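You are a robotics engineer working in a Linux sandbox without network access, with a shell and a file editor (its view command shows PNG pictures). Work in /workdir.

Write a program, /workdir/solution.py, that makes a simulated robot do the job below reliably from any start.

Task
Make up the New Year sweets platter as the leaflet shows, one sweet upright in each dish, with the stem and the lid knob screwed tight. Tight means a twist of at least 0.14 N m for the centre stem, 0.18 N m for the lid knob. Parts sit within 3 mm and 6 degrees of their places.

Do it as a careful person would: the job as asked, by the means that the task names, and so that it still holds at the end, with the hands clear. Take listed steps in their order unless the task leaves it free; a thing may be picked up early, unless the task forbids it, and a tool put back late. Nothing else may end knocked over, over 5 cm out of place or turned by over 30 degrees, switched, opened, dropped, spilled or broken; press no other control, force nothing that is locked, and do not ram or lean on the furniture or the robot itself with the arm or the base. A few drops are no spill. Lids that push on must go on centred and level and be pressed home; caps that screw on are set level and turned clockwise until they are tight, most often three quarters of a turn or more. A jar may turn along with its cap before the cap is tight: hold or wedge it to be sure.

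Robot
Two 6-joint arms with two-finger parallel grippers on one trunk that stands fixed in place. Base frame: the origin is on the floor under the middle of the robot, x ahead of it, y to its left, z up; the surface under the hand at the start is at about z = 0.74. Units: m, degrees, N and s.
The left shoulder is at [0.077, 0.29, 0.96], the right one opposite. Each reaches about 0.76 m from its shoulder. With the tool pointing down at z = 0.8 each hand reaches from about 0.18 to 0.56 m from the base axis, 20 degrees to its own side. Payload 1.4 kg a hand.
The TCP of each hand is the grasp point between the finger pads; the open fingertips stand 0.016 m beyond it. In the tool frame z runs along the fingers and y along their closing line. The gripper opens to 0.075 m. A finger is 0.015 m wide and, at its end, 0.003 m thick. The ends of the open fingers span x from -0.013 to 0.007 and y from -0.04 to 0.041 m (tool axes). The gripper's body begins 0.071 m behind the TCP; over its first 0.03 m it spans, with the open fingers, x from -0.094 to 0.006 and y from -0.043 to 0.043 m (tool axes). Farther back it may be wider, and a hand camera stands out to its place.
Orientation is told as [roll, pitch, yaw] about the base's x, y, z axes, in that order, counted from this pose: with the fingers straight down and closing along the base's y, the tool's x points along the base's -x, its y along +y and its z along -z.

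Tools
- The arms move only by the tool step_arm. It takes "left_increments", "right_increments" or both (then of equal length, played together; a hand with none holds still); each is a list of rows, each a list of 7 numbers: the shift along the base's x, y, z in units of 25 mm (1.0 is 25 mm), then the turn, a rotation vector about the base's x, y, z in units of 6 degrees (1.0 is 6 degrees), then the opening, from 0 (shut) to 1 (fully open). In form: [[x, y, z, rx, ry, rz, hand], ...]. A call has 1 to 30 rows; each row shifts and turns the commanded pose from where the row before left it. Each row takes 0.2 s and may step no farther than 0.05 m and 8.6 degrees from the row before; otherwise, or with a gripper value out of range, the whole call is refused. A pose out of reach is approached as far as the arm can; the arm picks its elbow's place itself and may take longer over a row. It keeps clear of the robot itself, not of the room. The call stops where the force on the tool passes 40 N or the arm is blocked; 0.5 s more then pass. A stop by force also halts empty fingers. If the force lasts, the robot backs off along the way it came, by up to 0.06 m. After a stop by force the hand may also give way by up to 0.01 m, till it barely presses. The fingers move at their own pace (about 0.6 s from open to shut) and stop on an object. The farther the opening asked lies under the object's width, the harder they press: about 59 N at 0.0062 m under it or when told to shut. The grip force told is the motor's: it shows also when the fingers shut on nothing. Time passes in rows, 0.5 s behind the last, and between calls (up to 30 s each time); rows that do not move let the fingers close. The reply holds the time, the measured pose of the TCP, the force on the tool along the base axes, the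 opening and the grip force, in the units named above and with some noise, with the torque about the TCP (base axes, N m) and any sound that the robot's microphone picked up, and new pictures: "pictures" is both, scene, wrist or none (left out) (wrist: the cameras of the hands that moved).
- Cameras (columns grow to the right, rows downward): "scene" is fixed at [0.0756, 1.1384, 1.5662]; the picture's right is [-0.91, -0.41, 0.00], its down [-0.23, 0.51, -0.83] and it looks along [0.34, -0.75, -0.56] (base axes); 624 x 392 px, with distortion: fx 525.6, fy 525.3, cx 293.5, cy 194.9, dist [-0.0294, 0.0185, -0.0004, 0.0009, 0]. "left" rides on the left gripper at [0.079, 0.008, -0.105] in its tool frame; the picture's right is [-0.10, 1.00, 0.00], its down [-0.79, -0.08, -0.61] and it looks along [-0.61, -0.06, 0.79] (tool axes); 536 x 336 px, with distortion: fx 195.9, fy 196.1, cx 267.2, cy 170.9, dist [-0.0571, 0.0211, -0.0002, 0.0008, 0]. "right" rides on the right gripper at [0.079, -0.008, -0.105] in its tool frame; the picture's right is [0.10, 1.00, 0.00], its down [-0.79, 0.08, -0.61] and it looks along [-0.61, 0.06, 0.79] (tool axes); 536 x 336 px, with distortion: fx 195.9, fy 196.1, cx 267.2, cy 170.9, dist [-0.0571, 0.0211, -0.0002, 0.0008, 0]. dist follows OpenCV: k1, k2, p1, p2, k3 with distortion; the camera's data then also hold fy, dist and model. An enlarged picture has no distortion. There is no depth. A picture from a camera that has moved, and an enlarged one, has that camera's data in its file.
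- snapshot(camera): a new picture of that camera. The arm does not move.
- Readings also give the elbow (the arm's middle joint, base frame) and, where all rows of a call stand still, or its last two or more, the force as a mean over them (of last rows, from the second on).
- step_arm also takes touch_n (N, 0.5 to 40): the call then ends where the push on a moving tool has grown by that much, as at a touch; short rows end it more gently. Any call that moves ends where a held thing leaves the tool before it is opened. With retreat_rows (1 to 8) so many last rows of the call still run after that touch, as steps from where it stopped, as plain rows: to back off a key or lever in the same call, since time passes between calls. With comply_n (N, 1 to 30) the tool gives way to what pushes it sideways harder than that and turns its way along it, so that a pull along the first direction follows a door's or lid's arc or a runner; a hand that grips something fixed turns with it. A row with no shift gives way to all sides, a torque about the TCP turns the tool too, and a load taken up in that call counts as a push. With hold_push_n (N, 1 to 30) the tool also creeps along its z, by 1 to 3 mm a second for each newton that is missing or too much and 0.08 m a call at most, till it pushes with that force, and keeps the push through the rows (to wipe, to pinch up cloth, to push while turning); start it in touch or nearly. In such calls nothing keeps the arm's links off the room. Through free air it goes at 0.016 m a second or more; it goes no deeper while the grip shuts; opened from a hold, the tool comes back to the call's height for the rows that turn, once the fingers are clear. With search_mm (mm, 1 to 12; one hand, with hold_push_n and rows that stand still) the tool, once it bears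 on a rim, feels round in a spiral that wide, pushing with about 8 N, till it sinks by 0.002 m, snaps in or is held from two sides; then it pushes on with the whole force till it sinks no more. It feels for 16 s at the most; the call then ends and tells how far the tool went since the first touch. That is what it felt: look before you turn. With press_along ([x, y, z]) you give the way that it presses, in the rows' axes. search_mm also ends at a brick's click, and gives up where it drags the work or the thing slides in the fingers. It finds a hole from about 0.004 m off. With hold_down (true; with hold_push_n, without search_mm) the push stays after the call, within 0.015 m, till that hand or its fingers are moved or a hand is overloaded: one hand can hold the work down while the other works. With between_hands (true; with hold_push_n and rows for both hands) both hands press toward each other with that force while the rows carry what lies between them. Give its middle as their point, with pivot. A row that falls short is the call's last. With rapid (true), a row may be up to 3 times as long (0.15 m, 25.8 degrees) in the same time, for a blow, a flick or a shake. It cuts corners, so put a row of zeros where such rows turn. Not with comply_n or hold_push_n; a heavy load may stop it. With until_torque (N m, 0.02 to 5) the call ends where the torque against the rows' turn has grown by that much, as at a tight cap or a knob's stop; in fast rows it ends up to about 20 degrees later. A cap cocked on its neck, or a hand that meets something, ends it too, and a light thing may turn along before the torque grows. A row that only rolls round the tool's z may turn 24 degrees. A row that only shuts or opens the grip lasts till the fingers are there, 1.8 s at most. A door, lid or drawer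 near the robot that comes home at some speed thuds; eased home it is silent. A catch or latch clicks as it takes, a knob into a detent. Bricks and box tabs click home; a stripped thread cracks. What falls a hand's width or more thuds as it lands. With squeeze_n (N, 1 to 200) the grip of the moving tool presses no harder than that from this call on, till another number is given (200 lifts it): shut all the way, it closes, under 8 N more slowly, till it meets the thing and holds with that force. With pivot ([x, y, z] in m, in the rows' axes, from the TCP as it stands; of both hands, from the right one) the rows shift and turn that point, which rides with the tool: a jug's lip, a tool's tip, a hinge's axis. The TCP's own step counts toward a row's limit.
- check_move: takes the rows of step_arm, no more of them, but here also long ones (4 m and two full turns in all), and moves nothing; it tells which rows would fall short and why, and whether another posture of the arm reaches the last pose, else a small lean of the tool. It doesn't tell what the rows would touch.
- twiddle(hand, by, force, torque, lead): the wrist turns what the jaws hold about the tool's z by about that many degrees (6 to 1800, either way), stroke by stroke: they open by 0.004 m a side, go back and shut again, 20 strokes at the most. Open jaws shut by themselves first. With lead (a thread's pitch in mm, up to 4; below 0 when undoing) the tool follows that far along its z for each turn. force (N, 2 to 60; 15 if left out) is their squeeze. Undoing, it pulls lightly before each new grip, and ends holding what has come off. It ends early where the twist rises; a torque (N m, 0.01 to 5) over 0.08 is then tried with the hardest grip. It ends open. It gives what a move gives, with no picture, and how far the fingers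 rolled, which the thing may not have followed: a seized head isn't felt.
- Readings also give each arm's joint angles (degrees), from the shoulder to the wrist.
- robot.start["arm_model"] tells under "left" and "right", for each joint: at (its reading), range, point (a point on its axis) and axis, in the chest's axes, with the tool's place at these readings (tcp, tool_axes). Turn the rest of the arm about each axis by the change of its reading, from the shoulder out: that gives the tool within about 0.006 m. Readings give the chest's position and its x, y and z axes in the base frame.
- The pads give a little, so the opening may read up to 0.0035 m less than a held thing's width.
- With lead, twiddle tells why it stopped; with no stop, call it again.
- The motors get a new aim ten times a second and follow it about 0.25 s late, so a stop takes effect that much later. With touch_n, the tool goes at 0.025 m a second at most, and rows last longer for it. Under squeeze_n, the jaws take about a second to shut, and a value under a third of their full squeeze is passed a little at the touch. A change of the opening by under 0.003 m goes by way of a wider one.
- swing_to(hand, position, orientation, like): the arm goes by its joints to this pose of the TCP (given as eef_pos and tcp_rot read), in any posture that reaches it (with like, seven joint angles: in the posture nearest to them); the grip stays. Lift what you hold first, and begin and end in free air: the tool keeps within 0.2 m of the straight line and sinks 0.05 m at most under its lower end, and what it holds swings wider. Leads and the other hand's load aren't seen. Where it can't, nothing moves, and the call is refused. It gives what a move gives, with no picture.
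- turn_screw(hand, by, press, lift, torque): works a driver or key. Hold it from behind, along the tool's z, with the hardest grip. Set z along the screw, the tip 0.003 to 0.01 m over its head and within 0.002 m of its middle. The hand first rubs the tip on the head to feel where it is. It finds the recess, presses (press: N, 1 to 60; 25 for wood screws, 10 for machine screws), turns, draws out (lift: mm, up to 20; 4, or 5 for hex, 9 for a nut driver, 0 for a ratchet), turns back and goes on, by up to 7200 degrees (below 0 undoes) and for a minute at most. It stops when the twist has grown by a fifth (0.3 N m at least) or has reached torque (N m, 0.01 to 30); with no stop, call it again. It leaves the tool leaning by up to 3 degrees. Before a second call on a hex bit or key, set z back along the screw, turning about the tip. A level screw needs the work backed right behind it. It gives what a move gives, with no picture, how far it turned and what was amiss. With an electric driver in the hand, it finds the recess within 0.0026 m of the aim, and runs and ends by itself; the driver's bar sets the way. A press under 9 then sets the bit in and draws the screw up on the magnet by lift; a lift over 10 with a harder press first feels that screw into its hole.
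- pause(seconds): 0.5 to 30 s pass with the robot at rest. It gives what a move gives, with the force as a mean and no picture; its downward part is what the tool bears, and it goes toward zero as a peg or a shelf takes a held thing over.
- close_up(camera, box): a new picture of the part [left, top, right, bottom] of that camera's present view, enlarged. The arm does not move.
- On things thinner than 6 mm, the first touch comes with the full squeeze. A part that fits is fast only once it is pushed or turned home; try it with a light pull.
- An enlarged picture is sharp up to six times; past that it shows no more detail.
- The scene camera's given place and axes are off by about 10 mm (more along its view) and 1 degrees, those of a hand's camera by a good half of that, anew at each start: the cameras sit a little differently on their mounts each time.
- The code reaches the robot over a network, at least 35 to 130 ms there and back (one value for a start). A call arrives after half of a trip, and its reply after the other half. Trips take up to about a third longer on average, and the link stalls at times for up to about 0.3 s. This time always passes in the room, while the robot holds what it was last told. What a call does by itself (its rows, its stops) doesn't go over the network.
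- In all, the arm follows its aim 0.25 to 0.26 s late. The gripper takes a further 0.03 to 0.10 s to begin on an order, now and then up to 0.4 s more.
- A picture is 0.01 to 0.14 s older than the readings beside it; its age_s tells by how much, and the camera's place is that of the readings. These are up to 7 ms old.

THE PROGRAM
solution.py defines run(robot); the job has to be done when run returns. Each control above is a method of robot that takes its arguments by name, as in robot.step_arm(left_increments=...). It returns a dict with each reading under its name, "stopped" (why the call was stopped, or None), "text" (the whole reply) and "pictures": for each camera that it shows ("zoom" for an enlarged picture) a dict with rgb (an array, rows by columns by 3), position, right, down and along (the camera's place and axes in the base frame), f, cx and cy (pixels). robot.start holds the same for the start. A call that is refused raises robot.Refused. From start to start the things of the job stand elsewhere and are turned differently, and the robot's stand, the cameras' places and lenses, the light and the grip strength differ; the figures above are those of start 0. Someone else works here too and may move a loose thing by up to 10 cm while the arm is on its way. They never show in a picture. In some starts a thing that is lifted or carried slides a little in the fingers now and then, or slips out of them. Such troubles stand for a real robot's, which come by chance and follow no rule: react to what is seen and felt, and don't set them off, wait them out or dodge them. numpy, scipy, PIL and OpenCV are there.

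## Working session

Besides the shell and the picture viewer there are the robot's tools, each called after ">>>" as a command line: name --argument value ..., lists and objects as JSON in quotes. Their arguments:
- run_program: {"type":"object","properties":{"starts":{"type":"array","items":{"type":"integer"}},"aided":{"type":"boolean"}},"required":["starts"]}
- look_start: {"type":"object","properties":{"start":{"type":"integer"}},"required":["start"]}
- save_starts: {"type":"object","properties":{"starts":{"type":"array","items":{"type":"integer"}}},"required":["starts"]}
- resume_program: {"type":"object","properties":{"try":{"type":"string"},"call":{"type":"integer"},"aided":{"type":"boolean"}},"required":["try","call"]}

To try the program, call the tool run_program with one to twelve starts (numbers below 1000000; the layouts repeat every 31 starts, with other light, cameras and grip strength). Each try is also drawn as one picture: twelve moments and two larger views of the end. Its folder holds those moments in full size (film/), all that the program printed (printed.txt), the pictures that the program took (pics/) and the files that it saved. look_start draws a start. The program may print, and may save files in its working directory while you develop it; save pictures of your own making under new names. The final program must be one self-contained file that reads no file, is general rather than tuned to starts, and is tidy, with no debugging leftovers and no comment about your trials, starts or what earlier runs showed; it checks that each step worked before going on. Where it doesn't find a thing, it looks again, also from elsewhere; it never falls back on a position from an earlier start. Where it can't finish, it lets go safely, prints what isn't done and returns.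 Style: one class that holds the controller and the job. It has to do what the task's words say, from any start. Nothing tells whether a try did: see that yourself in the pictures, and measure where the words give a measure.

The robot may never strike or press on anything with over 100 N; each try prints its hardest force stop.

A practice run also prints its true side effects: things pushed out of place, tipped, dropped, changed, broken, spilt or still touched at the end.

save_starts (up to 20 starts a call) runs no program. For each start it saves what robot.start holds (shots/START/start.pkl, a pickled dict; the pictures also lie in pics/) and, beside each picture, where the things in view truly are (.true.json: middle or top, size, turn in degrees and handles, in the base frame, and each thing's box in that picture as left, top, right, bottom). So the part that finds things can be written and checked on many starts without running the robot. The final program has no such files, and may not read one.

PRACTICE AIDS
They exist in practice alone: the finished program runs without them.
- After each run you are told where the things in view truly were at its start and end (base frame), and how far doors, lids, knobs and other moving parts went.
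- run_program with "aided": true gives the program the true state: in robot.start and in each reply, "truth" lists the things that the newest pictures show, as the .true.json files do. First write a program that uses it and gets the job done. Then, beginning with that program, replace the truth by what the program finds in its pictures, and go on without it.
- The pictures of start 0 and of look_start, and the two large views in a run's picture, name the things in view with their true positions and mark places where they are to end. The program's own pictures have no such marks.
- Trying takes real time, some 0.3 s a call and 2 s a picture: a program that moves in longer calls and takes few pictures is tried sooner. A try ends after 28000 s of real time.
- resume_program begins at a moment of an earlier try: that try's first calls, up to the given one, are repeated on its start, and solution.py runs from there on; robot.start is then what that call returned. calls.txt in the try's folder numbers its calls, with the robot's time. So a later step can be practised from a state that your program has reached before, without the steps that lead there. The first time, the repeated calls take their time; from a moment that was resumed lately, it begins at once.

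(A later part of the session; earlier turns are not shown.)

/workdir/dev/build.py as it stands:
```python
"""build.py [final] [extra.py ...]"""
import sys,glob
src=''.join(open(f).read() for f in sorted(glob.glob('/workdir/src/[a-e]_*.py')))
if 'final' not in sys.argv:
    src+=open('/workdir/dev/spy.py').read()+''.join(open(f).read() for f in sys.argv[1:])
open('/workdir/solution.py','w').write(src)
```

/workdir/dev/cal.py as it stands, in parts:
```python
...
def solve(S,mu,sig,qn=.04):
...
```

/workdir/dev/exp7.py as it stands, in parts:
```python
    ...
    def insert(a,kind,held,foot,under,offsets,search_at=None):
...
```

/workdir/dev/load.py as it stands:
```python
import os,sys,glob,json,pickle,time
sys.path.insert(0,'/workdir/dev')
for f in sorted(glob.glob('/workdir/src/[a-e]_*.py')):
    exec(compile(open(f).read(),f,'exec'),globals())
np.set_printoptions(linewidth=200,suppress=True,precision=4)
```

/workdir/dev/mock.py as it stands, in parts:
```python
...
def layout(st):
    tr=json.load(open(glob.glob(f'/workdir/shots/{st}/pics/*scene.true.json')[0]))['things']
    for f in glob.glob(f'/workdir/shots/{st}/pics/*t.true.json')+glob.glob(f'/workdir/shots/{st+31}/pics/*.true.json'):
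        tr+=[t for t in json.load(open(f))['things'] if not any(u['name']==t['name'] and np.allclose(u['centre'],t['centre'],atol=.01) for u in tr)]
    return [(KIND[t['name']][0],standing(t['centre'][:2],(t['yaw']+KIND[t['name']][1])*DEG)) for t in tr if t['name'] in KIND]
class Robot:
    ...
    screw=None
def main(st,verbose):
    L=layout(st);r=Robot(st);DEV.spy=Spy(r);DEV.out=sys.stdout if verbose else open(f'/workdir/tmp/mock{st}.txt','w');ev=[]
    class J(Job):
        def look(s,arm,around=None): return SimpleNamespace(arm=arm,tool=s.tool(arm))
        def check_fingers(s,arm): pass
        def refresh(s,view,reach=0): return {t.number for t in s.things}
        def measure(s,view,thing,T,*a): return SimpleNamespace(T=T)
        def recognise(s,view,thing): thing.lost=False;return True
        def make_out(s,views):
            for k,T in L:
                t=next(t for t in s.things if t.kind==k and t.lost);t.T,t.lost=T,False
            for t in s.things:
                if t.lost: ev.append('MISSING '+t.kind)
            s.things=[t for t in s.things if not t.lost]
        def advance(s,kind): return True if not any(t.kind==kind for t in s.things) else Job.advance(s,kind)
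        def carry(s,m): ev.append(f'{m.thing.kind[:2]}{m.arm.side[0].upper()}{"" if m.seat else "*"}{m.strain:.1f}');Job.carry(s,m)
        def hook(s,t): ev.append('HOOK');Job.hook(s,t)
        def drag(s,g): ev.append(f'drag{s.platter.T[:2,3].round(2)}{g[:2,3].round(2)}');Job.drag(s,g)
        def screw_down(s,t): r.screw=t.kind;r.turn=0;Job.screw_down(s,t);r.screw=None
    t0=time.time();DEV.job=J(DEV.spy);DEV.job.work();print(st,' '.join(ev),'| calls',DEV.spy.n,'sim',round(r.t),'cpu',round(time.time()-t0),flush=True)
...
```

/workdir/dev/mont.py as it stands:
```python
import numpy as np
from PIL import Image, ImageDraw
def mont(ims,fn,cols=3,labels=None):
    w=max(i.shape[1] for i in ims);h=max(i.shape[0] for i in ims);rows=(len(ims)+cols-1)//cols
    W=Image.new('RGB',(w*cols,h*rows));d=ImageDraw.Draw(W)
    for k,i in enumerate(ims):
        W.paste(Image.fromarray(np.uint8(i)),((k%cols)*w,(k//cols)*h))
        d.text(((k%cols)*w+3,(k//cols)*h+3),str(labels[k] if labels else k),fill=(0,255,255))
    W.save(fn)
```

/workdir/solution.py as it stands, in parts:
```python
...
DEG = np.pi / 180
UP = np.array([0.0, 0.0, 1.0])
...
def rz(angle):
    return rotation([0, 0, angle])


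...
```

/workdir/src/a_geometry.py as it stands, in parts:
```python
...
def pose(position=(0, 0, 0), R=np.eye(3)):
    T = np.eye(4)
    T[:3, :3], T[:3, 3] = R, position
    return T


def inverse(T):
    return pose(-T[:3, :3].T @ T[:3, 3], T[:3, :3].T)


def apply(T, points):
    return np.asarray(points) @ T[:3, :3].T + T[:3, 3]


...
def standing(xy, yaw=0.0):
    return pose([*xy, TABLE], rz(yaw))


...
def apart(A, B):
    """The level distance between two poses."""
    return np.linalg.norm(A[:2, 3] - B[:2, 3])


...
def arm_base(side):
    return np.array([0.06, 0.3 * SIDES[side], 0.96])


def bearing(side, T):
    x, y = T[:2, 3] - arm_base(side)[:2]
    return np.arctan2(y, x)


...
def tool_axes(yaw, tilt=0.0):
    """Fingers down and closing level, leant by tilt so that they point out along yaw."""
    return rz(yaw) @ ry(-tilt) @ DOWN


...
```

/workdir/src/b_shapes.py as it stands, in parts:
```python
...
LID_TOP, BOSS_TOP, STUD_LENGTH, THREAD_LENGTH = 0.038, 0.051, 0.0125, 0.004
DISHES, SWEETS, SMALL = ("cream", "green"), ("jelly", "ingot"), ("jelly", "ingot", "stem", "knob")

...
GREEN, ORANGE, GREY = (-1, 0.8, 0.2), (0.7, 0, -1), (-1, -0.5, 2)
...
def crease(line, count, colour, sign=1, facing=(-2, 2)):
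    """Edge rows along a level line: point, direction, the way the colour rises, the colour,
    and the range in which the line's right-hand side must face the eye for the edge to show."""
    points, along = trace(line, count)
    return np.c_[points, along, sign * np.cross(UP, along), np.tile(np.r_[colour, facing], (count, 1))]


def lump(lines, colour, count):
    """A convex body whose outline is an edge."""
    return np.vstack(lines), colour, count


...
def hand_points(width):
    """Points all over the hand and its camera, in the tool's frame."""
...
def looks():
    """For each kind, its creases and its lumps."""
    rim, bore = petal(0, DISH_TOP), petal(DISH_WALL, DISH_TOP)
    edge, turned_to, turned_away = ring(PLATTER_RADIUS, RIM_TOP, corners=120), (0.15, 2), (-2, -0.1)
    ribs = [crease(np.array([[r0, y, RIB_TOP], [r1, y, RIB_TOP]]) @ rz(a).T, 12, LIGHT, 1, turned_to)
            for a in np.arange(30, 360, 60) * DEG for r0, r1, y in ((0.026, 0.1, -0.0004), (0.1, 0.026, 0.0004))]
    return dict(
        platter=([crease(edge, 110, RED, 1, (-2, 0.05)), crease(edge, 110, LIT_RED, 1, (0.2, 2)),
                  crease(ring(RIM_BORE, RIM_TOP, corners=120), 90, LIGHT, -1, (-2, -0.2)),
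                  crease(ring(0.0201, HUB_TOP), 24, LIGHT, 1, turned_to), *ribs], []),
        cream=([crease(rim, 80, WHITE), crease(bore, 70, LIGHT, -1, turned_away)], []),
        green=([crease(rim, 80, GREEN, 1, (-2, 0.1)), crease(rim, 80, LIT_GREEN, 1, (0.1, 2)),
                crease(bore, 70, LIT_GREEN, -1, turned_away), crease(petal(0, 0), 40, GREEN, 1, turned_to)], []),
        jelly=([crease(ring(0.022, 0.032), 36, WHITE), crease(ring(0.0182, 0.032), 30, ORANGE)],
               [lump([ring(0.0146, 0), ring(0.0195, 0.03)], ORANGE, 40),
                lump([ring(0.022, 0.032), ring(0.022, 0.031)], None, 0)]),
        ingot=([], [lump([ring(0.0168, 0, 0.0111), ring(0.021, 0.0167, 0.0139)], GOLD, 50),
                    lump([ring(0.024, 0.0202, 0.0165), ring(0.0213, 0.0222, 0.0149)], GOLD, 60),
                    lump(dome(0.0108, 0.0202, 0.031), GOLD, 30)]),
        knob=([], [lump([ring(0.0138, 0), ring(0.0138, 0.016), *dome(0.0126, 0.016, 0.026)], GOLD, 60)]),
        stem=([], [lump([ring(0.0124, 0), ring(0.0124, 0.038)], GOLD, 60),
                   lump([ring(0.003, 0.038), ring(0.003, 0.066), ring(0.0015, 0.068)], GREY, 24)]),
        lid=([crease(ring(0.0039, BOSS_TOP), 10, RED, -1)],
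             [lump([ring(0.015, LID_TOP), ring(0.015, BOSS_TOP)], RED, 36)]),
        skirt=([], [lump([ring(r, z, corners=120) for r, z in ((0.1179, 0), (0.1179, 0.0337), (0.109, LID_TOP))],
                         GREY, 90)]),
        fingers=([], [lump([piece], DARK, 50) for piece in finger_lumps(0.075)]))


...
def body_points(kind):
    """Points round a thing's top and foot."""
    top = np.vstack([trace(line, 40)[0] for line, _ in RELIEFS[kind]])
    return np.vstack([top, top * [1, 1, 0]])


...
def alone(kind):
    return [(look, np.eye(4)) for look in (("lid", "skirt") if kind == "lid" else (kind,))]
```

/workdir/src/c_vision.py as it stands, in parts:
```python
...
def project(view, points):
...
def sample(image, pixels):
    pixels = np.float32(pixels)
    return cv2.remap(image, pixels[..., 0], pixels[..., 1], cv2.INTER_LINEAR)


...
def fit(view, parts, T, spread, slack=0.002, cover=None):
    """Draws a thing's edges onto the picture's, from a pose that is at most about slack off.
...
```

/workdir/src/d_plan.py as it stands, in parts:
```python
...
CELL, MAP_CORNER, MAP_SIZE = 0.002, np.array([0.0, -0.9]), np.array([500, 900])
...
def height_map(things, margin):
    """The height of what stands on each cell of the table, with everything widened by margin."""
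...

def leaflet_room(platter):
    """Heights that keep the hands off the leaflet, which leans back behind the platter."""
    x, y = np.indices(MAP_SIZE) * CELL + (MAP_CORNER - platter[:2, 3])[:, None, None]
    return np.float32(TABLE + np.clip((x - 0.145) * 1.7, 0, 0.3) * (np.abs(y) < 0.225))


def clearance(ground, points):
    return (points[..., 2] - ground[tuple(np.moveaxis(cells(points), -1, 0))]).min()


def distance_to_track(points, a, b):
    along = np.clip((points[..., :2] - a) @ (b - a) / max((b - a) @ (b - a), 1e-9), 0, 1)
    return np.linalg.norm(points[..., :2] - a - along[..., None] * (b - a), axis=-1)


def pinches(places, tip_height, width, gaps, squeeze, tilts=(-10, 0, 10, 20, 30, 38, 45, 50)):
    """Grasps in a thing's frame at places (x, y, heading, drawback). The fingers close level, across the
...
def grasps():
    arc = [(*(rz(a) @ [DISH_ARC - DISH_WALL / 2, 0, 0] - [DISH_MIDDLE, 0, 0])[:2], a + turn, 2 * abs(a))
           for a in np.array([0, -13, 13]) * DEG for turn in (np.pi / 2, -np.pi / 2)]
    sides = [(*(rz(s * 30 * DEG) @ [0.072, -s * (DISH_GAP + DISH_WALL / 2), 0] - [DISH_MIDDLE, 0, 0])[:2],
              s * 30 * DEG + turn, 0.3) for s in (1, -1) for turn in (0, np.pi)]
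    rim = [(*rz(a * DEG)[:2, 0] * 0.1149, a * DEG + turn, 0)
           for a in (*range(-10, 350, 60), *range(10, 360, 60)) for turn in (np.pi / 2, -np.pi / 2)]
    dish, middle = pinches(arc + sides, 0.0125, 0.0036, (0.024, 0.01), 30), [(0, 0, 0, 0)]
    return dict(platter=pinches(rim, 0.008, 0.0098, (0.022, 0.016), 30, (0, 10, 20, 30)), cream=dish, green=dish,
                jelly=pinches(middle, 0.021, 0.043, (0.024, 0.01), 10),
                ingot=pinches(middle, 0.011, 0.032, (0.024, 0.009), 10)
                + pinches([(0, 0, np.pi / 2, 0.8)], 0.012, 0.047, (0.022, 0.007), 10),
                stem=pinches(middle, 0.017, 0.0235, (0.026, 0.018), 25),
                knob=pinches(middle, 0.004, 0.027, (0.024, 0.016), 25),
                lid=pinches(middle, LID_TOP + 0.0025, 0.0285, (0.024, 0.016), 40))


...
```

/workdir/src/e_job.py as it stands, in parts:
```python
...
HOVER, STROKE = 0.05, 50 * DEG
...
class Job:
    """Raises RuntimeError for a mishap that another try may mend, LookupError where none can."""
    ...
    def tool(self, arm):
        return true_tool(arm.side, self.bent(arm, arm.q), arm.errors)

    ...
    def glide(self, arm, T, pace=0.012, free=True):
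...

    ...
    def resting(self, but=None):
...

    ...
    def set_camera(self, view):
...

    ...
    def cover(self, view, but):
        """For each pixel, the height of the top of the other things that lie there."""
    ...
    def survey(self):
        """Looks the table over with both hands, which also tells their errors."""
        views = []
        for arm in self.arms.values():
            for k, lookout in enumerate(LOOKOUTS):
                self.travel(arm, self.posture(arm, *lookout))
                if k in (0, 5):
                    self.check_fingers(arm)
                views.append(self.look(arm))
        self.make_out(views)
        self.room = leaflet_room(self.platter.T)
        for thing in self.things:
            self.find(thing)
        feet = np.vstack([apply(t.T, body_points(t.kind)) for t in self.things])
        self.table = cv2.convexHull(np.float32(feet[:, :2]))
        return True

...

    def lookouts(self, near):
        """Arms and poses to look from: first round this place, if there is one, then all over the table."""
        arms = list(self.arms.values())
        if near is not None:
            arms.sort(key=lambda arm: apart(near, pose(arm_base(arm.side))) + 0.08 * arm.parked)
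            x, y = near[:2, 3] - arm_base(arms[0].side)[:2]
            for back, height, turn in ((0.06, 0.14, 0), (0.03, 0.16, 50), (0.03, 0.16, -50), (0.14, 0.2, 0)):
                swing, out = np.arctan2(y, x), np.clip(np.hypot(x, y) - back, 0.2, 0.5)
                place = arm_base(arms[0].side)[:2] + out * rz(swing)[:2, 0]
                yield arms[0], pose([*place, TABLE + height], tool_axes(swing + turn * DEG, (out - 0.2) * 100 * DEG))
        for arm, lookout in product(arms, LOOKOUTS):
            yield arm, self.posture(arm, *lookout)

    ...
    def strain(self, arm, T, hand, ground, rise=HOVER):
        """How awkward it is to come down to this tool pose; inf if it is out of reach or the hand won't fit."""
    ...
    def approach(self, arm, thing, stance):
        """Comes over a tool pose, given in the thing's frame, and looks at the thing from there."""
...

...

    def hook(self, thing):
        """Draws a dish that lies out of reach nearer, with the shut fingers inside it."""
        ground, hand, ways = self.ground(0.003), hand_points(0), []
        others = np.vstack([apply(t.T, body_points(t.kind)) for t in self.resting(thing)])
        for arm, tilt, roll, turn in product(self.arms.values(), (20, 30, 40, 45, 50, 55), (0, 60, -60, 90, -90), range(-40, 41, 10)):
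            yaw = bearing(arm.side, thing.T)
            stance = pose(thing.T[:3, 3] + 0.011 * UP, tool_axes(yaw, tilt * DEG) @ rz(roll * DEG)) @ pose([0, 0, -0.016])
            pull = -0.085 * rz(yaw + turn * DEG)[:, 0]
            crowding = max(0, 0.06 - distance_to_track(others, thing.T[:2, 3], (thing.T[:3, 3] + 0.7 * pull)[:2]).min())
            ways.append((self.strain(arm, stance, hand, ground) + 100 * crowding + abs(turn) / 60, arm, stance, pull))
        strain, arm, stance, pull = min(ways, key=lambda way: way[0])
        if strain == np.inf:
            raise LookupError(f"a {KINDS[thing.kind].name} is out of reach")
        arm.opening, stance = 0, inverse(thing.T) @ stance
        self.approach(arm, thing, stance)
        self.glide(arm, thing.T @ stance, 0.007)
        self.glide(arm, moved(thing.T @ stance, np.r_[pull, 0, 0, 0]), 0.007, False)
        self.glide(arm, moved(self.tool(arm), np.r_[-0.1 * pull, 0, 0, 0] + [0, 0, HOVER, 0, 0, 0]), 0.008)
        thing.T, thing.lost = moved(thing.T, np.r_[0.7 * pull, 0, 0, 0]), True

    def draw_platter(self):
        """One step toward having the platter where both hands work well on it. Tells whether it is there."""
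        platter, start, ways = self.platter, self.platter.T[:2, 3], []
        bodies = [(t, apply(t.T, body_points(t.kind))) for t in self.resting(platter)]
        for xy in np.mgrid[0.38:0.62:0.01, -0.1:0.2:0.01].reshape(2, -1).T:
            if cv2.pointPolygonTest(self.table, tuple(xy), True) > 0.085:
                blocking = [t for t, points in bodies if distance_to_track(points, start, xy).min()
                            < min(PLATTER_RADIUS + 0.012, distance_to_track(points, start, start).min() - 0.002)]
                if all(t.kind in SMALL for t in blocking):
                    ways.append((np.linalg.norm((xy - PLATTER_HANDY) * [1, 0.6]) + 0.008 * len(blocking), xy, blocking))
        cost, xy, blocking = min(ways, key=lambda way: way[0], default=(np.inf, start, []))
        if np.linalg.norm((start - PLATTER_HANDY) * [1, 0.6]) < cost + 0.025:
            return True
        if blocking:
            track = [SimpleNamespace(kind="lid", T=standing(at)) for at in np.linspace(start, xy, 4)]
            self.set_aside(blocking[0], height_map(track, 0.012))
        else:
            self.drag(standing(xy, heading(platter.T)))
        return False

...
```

```bash
cd /workdir; cat > tmp/w3.py <<'E'
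import sys;sys.path.insert(0,'/workdir/dev')
from lib import *
V=pickle.load(open('tmp/V.pkl','rb'))
P={0:(.552,.022),3:(.447,-.031),8:(.555,.06),12:(.485,.024),17:(.539,.094)}
ims=[];lab=[]
for st in P:
    c=np.r_[P[st],.74]
    for sy in (1,-1):
        corner=c+[.16,sy*.21,0.0];best=[]
        for v in V:
            if v.st!=st: continue
            pts=corner+np.array([[0,0,0],[.1,0,0],[.03,0,.06],[0,-sy*.08,0],[0,sy*.03,0]])
            ok=(sample(v.free,project(v,pts)[None])>.9).all()
            if ok: best.append((np.linalg.norm(v.T[:3,3]-corner),id(v),v))
        if not best: continue
        v=min(best)[2]
        x,y=np.mgrid[.10:.32:.0007,-.09:.09:.0007];g=np.stack([x+c[0],c[1]+sy*.21-y,0*x+.74],-1)[::-1]
        im=sample(v.rgb,project(v,g)).copy()
        for X in np.arange(.10,.32,.02): im[len(im)-1-int((X-.1)/.0007),::4]=(255,0,0)
        for Y in np.arange(-.08,.09,.02): im[::4,int((Y+.09)/.0007)]=(255,0,0) if abs(Y)>.001 else (0,0,255)
        ims.append(im);lab.append(f'{st} {sy} cam {(v.T[:3,3]-c).round(2)}')
mont(ims,'tmp/a.png',5,lab)
E
python3 tmp/w3.py
```

```text
(no output)
```

View /workdir/tmp/a.png

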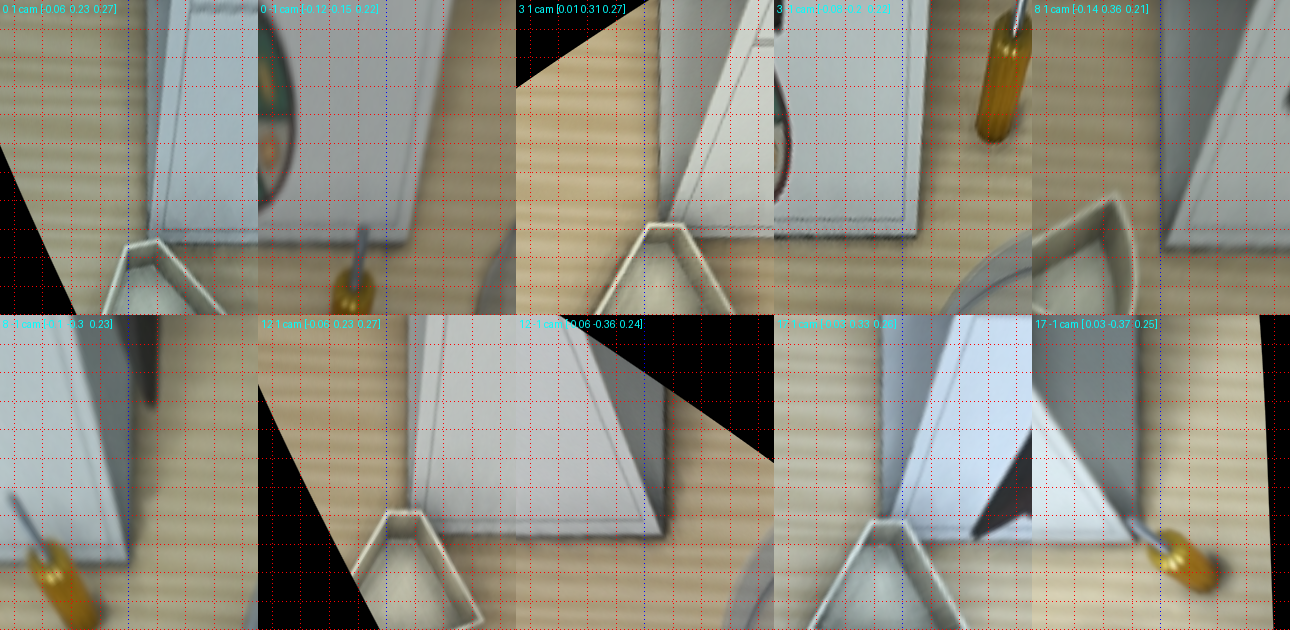

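```bash
cd /workdir; python3 - <<'E'
p='src/b_shapes.py';s=open(p).read()
s=s.replace('''        fingers=([], [lump(''','''        leaflet=([crease(LEAFLET_FOOT[:4], 120, GREY)], []),
        fingers=([], [lump(''')
s=s.replace('''DISHES, SWEETS, SMALL =''','''LEAFLET_FOOT = np.array([[0.15, 0.21, 0], [0, 0.21, 0], [0, -0.21, 0], [0.15, -0.21, 0]])
DISHES, SWEETS, SMALL =''')
s=s.replace("LEAFLET_FOOT[:4]","LEAFLET_FOOT")
open(p,'w').write(s)
p='src/d_plan.py';s=open(p).read()
a=s.index("def leaflet_room");b=s.index("def clearance")
s=s[:a]+'''def leaflet_room(leaflet):
    """Heights that keep the hands off the leaflet, which leans back from its foot."""
    x, y = np.indices(MAP_SIZE) * CELL + (MAP_CORNER - leaflet[:2, 3])[:, None, None]
    return np.float32(TABLE + np.clip((x + 0.004) * 1.6, 0, 0.3) * (np.abs(y) < LEAFLET_FOOT[0, 1] + 0.002))


'''+s[b:]
s=s.replace('''stem=pinches(middle, 0.017, 0.0235, (0.026, 0.018), 25),''','''stem=pinches(middle, 0.017, 0.0235, (0.026, 0.018), 25)
                + pinches([(0, 0, 0, 1.5)], 0.022, 0.0235, (0.014, 0.012), 25),''')
open(p,'w').write(s)
p='src/e_job.py';s=open(p).read()
s=s.replace('''        self.room = leaflet_room(self.platter.T)
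''','''        self.room = leaflet_room(self.leaflet_in(views))
''')
s=s.replace('''    def lookouts(self, near):''','''    def leaflet_in(self, views):
        """The place of the leaflet's foot, which lies behind the platter."""
        guess, information, pull = self.platter.T @ pose([0.155, 0, 0]), np.eye(2) / 0.01 ** 2, np.zeros(2)
        for view in views:
            self.set_camera(view)
            f = fit(view, alone("leaflet"), standing(guess[:2, 3]), [0.01, 0.01] + [1e-4] * 4, 0.015, self.cover(view, None))
            if f.match > 0.4:
                information, pull = information + f.information[:2, :2], pull + f.information[:2, :2] @ (f.T - guess)[:2, 3]
        return standing(guess[:2, 3] + np.linalg.solve(information, pull))

    def lookouts(self, near):''')
s=s.replace("guess, information, pull = self.platter.T @ pose([0.155, 0, 0]), np.eye(2)","guess, information, pull = standing(self.platter.T[:2, 3] + [0.155, 0]), np.eye(2)").replace("standing(guess[:2, 3]), [0.01, 0.01]","guess, [0.01, 0.01]")
open(p,'w').write(s)
E
cat > tmp/w4.py <<'E'
import sys;sys.path.insert(0,'/workdir/dev')
from mock import *
V=pickle.load(open('tmp/V.pkl','rb'))
P={0:(.552,.022),3:(.447,-.031),8:(.555,.06),12:(.485,.024),17:(.539,.094)}
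for st in P:
    vs=[v for v in V if v.st==st][::3]
    for v in vs: v.image=cv2.GaussianBlur(np.float32(v.rgb),(0,0),.6)
    j=SimpleNamespace(platter=SimpleNamespace(T=standing(P[st])),set_camera=lambda v:0,cover=lambda v,b:None)
    print(st,len(vs),Job.leaflet_in(j,vs)[:2,3]-P[st])
for st in (1,4,13,14,15,17):
    L=layout(st);th=[SimpleNamespace(kind=k,T=T) for k,T in L];Pl=[T for k,T in L if k=='platter'][0]
    arm=SimpleNamespace(side='left',errors=ERROR_MEANS.copy());thing=max((t for t in th if t.kind in DISHES),key=lambda t:apart(t.T,pose(arm_base('left'))))
    ground=np.maximum(height_map(th,.003),leaflet_room(standing(Pl[:2,3]+[.155,0])));hand=hand_points(0);W=[]
    for tilt,roll,dx,dy,z in product((30,35,40,45,50,55),(0,45,-45,70,-70,90,-90,105,-105),(0,.01,.02,.03),(-.015,0,.015),(.011,.014)):
        yaw=bearing('left',thing.T);S=pose(thing.T[:3,3]+rz(yaw)@[-dx,dy,z],tool_axes(yaw,tilt*DEG)@rz(roll*DEG))@pose([0,0,-.016])
        s=Job.strain(None,arm,S,hand,ground)
        if s<np.inf: W.append((round(s,2),tilt,roll,dx,dy,z))
    print(st,len(W),sorted(W)[:6])
E
python3 tmp/w4.py
```

```text
0 22 [ 0.151  -0.0129]
3 22 [ 0.1543 -0.0099]
8 22 [ 0.1474 -0.0003]
12 22 [ 0.1679 -0.0116]
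17 22 [0.1632 0.0127]
1 8 [(np.float64(0.38), 50, -90, 0, 0, 0.014), (np.float64(0.71), 50, 70, 0, 0.015, 0.014), (np.float64(1.05), 50, -70, 0, 0.015, 0.014), (np.float64(1.42), 40, -105, 0.01, 0, 0.014), (np.float64(1.59), 45, 90, 0, 0.015, 0.014), (np.float64(1.79), 45, -90, 0, 0, 0.014)]
4 50 [(0.0, 45, -90, 0, -0.015, 0.014), (0.0, 45, -90, 0, 0, 0.014), (0.0, 45, -70, 0.01, -0.015, 0.014), (0.0, 45, 90, 0, 0, 0.011), (0.0, 45, 90, 0, 0, 0.014), (0.0, 45, 90, 0, 0.015, 0.014)]
13 9 [(np.float64(0.57), 45, -90, 0.01, -0.015, 0.011), (np.float64(0.57), 45, -90, 0.01, -0.015, 0.014), (np.float64(0.61), 45, -90, 0.01, 0, 0.014), (np.float64(1.07), 50, -70, 0, -0.015, 0.014), (np.float64(1.22), 50, -70, 0, 0, 0.014), (np.float64(1.45), 50, -70, 0, 0.015, 0.014)]
14 5 [(np.float64(0.49), 50, 90, 0.01, 0, 0.014), (np.float64(1.44), 50, -90, 0, -0.015, 0.014), (np.float64(1.44), 50, 90, 0, 0.015, 0.014), (np.float64(1.63), 50, -90, 0, 0, 0.014), (np.float64(1.63), 50, 90, 0, 0, 0.014)]
15 10 [(np.float64(0.62), 50, -90, 0, -0.015, 0.014), (np.float64(0.7), 50, -90, 0, 0, 0.014), (np.float64(1.17), 45, -90, 0.01, -0.015, 0.014), (np.float64(1.17), 45, 90, 0.01, 0.015, 0.014), (np.float64(1.19), 45, -90, 0.01, -0.015, 0.011), (np.float64(1.33), 45, 90, 0.01, 0, 0.014)]
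17 0 []
```

```bash
cd /workdir; python3 - <<'E'
p='src/e_job.py';s=open(p).read()
a=s.index("    def hook(self, thing):");b=s.index("    def draw_platter")
s=s[:a]+'''    def hook(self, thing):
        """Draws a dish that lies out of reach nearer, with the shut fingers inside it."""
        ground, hand, ways = self.ground(0.002), hand_points(0), []
        for arm, tilt, roll, back, aside in product(self.arms.values(), range(20, 56, 5), (0, 70, -70, 90, -90, 105, -105),
                                                    (0, 0.008, 0.016), (0, 0.012, -0.012)):
            yaw = bearing(arm.side, thing.T)
            tip = pose(thing.T[:3, 3] + rz(yaw) @ [-back, aside, 0.013], tool_axes(yaw, tilt * DEG) @ rz(roll * DEG))
            strain = self.strain(arm, tip @ pose([0, 0, -0.016]), hand[hand[:, 2] < -0.035], ground)
            ways.append((strain + tilt / 30 + 30 * (back + abs(aside)), arm, tip @ pose([0, 0, -0.016])))
        strain, arm, stance = min(ways, key=lambda way: way[0])
        if strain == np.inf:
            raise LookupError(f"a {KINDS[thing.kind].name} is out of reach")
        others, here = np.vstack([apply(t.T, body_points(t.kind)) for t in self.resting(thing)]), thing.T[:2, 3]
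        pulls = {turn: -0.085 * rz(bearing(arm.side, thing.T) + turn * DEG)[:, 0] for turn in range(-50, 51, 10)}
        pull = pulls[max(pulls, key=lambda turn: min(0.06, distance_to_track(others, here, here + 0.7 * pulls[turn][:2]).min())
                         - abs(turn) / 5000)]
        arm.opening, stance = 0, inverse(thing.T) @ stance
        self.approach(arm, thing, stance)
        self.glide(arm, thing.T @ stance, 0.007)
        self.glide(arm, pose(pull) @ thing.T @ stance, 0.007, False)
        self.glide(arm, pose(HOVER * UP - 0.2 * pull) @ self.tool(arm), 0.008)
        thing.T, thing.lost = pose(0.7 * pull) @ thing.T, True

'''+s[b:]
open(p,'w').write(s)
p='dev/mock.py';s=open(p).read()
s=s.replace("        def check_fingers(s,arm): pass\n","        def check_fingers(s,arm): pass\n        def leaflet_in(s,views): return standing(s.platter.T[:2,3]+[.155,LEAF.get(st,0)])\n").replace("def main(","LEAF={0:-.015,3:-.01,12:-.015,17:.015,11:.015}\ndef main(")
open(p,'w').write(s)
E
(python3 dev/mock.py 3 11 13 1 > tmp/m1.txt 2>&1 &  python3 dev/mock.py 14 15 17 4 > tmp/m2.txt 2>&1; wait); cat tmp/m1.txt tmp/m2.txt | cut -c1-260
```

```text
The platter is made up.
3 drag[ 0.45 -0.03][0.42 0.02] stR1.4 crL0.6 crL0.4 crL0.2 grL0.2 grL0.2 grL1.1 jeL0.1 jeR0.1 jeL0.1 inL0.1 inR0.2 inR0.2 liR0.1 knR0.1 | calls 306 sim 665 cpu 10
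Giving up: no grasp takes the centre stem to its place.
Not done: centre stem, cream dish, cream dish, cream dish, green dish, green dish, green dish, jelly cup, jelly cup, jelly cup, chocolate ingot, chocolate ingot, chocolate ingot, lid, lid knob.
11 inL*0.2 drag[0.5  0.01][0.41 0.02] | calls 48 sim 135 cpu 3
The platter is made up.
13 jeL*0.1 jeR*0.1 knR*0.1 drag[0.5  0.11][0.41 0.03] stR0.4 crL0.4 crL0.8 HOOK HOOK crL1.0 grL0.9 grL0.2 grL*0.8 grR0.7 jeR0.1 jeR0.1 jeL0.1 inL0.1 inR0.3 inR0.2 liR0.1 knR0.1 | calls 382 sim 824 cpu 18
The platter is made up.
1 jeL*0.1 jeR*0.1 inR*0.2 drag[ 0.56 -0.04][ 0.41 -0.03] stR0.1 crL0.6 crL0.3 crL3.1 grL0.3 grL0.2 grL2.1 jeR0.1 jeR0.1 jeL0.1 inR0.2 inR0.3 inR0.3 liR0.5 knR0.1 | calls 354 sim 754 cpu 10
The platter is made up.
14 jeL*0.1 inR*0.2 drag[ 0.56 -0.04][ 0.42 -0.01] stR2.0 crL1.5 crL0.6 HOOK crL*1.1 crL0.2 grL0.2 grL0.2 grL*1.6 grL1.5 jeL0.1 jeR0.1 jeR0.1 inL0.6 inR0.2 inR0.2 liR0.1 knR0.1 | calls 376 sim 808 cpu 16
The platter is made up.
15 jeR*0.1 inL*0.2 drag[0.56 0.12][0.44 0.04] stR0.1 crL0.2 crL0.6 crL0.7 grL0.2 grL0.2 HOOK grL*1.1 grL1.1 jeL0.1 jeR0.1 jeL0.1 inL0.1 inR0.3 inR0.3 liR0.3 knR0.1 | calls 360 sim 773 cpu 14
The platter is made up.
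17 jeR*0.1 inR*0.3 drag[0.54 0.09][0.42 0.04] stR0.5 crL0.6 crL0.3 crL1.0 grL1.5 grL0.3 HOOK grL1.2 jeL0.2 jeR0.1 jeR0.4 inL0.5 inR0.2 inR0.1 liR0.1 knR0.1 | calls 351 sim 754 cpu 10
The platter is made up.
4 stR*0.1 jeR*0.1 inL*0.2 drag[0.6  0.01][ 0.47 -0.02] stR0.1 crL0.8 crL0.4 crL1.0 grL0.2 grL1.2 HOOK grL*1.0 grR1.1 jeR0.3 jeR0.1 jeR0.2 inR0.2 inL0.1 inR0.3 liR0.5 knR0.1 | calls 377 sim 785 cpu 13
```

```bash
cd /workdir
python3 dev/build.py; python3 -c "
import runpy;runpy.run_path('solution.py');print('ok')"
```

```text
ok
```

>>> run_program --starts '[0,12]' --aided true

```text
start 0: the program ran to its end; ended at 315 s after 152 calls; force stops 0; side effects: none; picture: runs/015_start0/film.png
truly, at the start (base frame, m): round platter middle [0.552, 0.022, 0.752], turned -90.0 degrees; cream petal dish middle [0.397, 0.224, 0.752], turned -10.0 degrees; jelly cup middle [0.394, 0.09, 0.756], turned -176.0 degrees; green petal dish middle [0.388, 0.342, 0.752], turned 10.0 degrees; chocolate ingot middle [0.438, -0.137, 0.755], turned 2.0 degrees; cream petal dish middle [0.522, 0.235, 0.752], turned 85.0 degrees; jelly cup middle [0.366, -0.064, 0.756], turned -170.0 degrees; green petal dish middle [0.514, 0.495, 0.752], turned -90.0 degrees; chocolate ingot middle [0.366, -0.405, 0.755], turned 99.0 degrees; cream petal dish middle [0.643, 0.217, 0.752], turned 102.0 degrees; jelly cup middle [0.38, -0.201, 0.756], turned 128.0 degrees; green petal dish middle [0.723, 0.384, 0.752], turned 88.0 degrees; chocolate ingot middle [0.399, -0.292, 0.755], turned 160.0 degrees; platter lid middle [0.634, -0.367, 0.766], turned -165.0 degrees; centre stem middle [0.63, -0.159, 0.774], turned -93.0 degrees; lid knob middle [0.394, -0.468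, 0.753], turned -107.0 degrees
truly, at the end (base frame, m): round platter middle [0.432, 0.023, 0.752], turned -93.0 degrees; cream petal dish middle [0.397, 0.224, 0.752], turned -10.0 degrees; jelly cup middle [0.47, 0.332, 0.756], turned -146.0 degrees; green petal dish middle [0.388, 0.342, 0.752], turned 10.0 degrees; chocolate ingot middle [0.438, -0.137, 0.755], turned 2.0 degrees; cream petal dish middle [0.522, 0.235, 0.752], turned 85.0 degrees; jelly cup middle [0.362, -0.12, 0.756], turned -170.0 degrees; green petal dish middle [0.514, 0.495, 0.752], turned -90.0 degrees; chocolate ingot middle [0.366, -0.405, 0.755], turned 99.0 degrees; cream petal dish middle [0.643, 0.217, 0.752], turned 102.0 degrees; jelly cup middle [0.38, -0.201, 0.756], turned 128.0 degrees; green petal dish middle [0.723, 0.384, 0.752], turned 88.0 degrees; chocolate ingot middle [0.399, -0.292, 0.755], turned 160.0 degrees; platter lid middle [0.634, -0.367, 0.766], turned -165.0 degrees; centre stem middle [0.398, -0.025, 0.759], turned -25.0 degrees; lid knob middle [0.394, -0.468, 0.753], turned -107.0 degrees
Trying again: the centre stem doesn't sit in its place.
Trying again: the centre stem is not where it was.
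Giving up: no grasp takes the centre stem to its place.
Not done: centre stem, cream dish, cream dish, cream dish, green dish, green dish, green dish, jelly cup, jelly cup, jelly cup, chocolate ingot, chocolate ingot, chocolate ingot, lid, lid knob.

start 12: the program ran to its end; ended at 357 s after 161 calls; force stops 0; side effects: none; picture: runs/015_start12/film.png
truly, at the start (base frame, m): round platter middle [0.485, 0.024, 0.752], turned -88.0 degrees; cream petal dish middle [0.304, 0.271, 0.752], turned -80.0 degrees; jelly cup middle [0.307, 0.114, 0.756], turned -2.0 degrees; green petal dish middle [0.358, 0.44, 0.752], turned -178.0 degrees; chocolate ingot middle [0.313, -0.137, 0.755], turned -73.0 degrees; cream petal dish middle [0.457, 0.231, 0.752], turned -69.0 degrees; jelly cup middle [0.32, 0.017, 0.756], turned 3.0 degrees; green petal dish middle [0.509, 0.395, 0.752], turned -103.0 degrees; chocolate ingot middle [0.515, -0.175, 0.755], turned -122.0 degrees; cream petal dish middle [0.605, 0.225, 0.752], turned 90.0 degrees; jelly cup middle [0.294, -0.251, 0.756], turned 59.0 degrees; green petal dish middle [0.7, 0.416, 0.752], turned 86.0 degrees; chocolate ingot middle [0.276, -0.327, 0.755], turned 118.0 degrees; platter lid middle [0.544, -0.369, 0.766], turned -2.0 degrees; centre stem middle [0.45, -0.213, 0.774], turned -143.0 degrees; lid knob middle [0.352, -0.391, 0.753], turned 128.0 degrees
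truly, at the end (base frame, m): round platter middle [0.424, 0.031, 0.752], turned -91.0 degrees; cream petal dish middle [0.304, 0.271, 0.752], turned -80.0 degrees; jelly cup middle [0.272, 0.133, 0.756], turned -2.0 degrees; green petal dish middle [0.358, 0.44, 0.752], turned -178.0 degrees; chocolate ingot middle [0.313, -0.137, 0.755], turned -73.0 degrees; cream petal dish middle [0.457, 0.231, 0.752], turned -69.0 degrees; jelly cup middle [0.274, -0.06, 0.756], turned -12.0 degrees; green petal dish middle [0.509, 0.395, 0.752], turned -103.0 degrees; chocolate ingot middle [0.515, -0.175, 0.755], turned -122.0 degrees; cream petal dish middle [0.605, 0.225, 0.752], turned 90.0 degrees; jelly cup middle [0.294, -0.251, 0.756], turned 59.0 degrees; green petal dish middle [0.7, 0.416, 0.752], turned 86.0 degrees; chocolate ingot middle [0.276, -0.327, 0.755], turned 118.0 degrees; platter lid middle [0.544, -0.369, 0.766], turned -2.0 degrees; centre stem middle [0.436, -0.02, 0.758], turned 28.0 degrees; lid knob middle [0.352, -0.391, 0.753], turned 128.0 degrees
Trying again: the centre stem is not where it was.
Trying again: the centre stem is not where it was.
Trying again: the centre stem is not where it was.
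Giving up: no grasp takes the centre stem to its place.
Not done: centre stem, cream dish, cream dish, cream dish, green dish, green dish, green dish, jelly cup, jelly cup, jelly cup, chocolate ingot, chocolate ingot, chocolate ingot, lid, lid knob.
```

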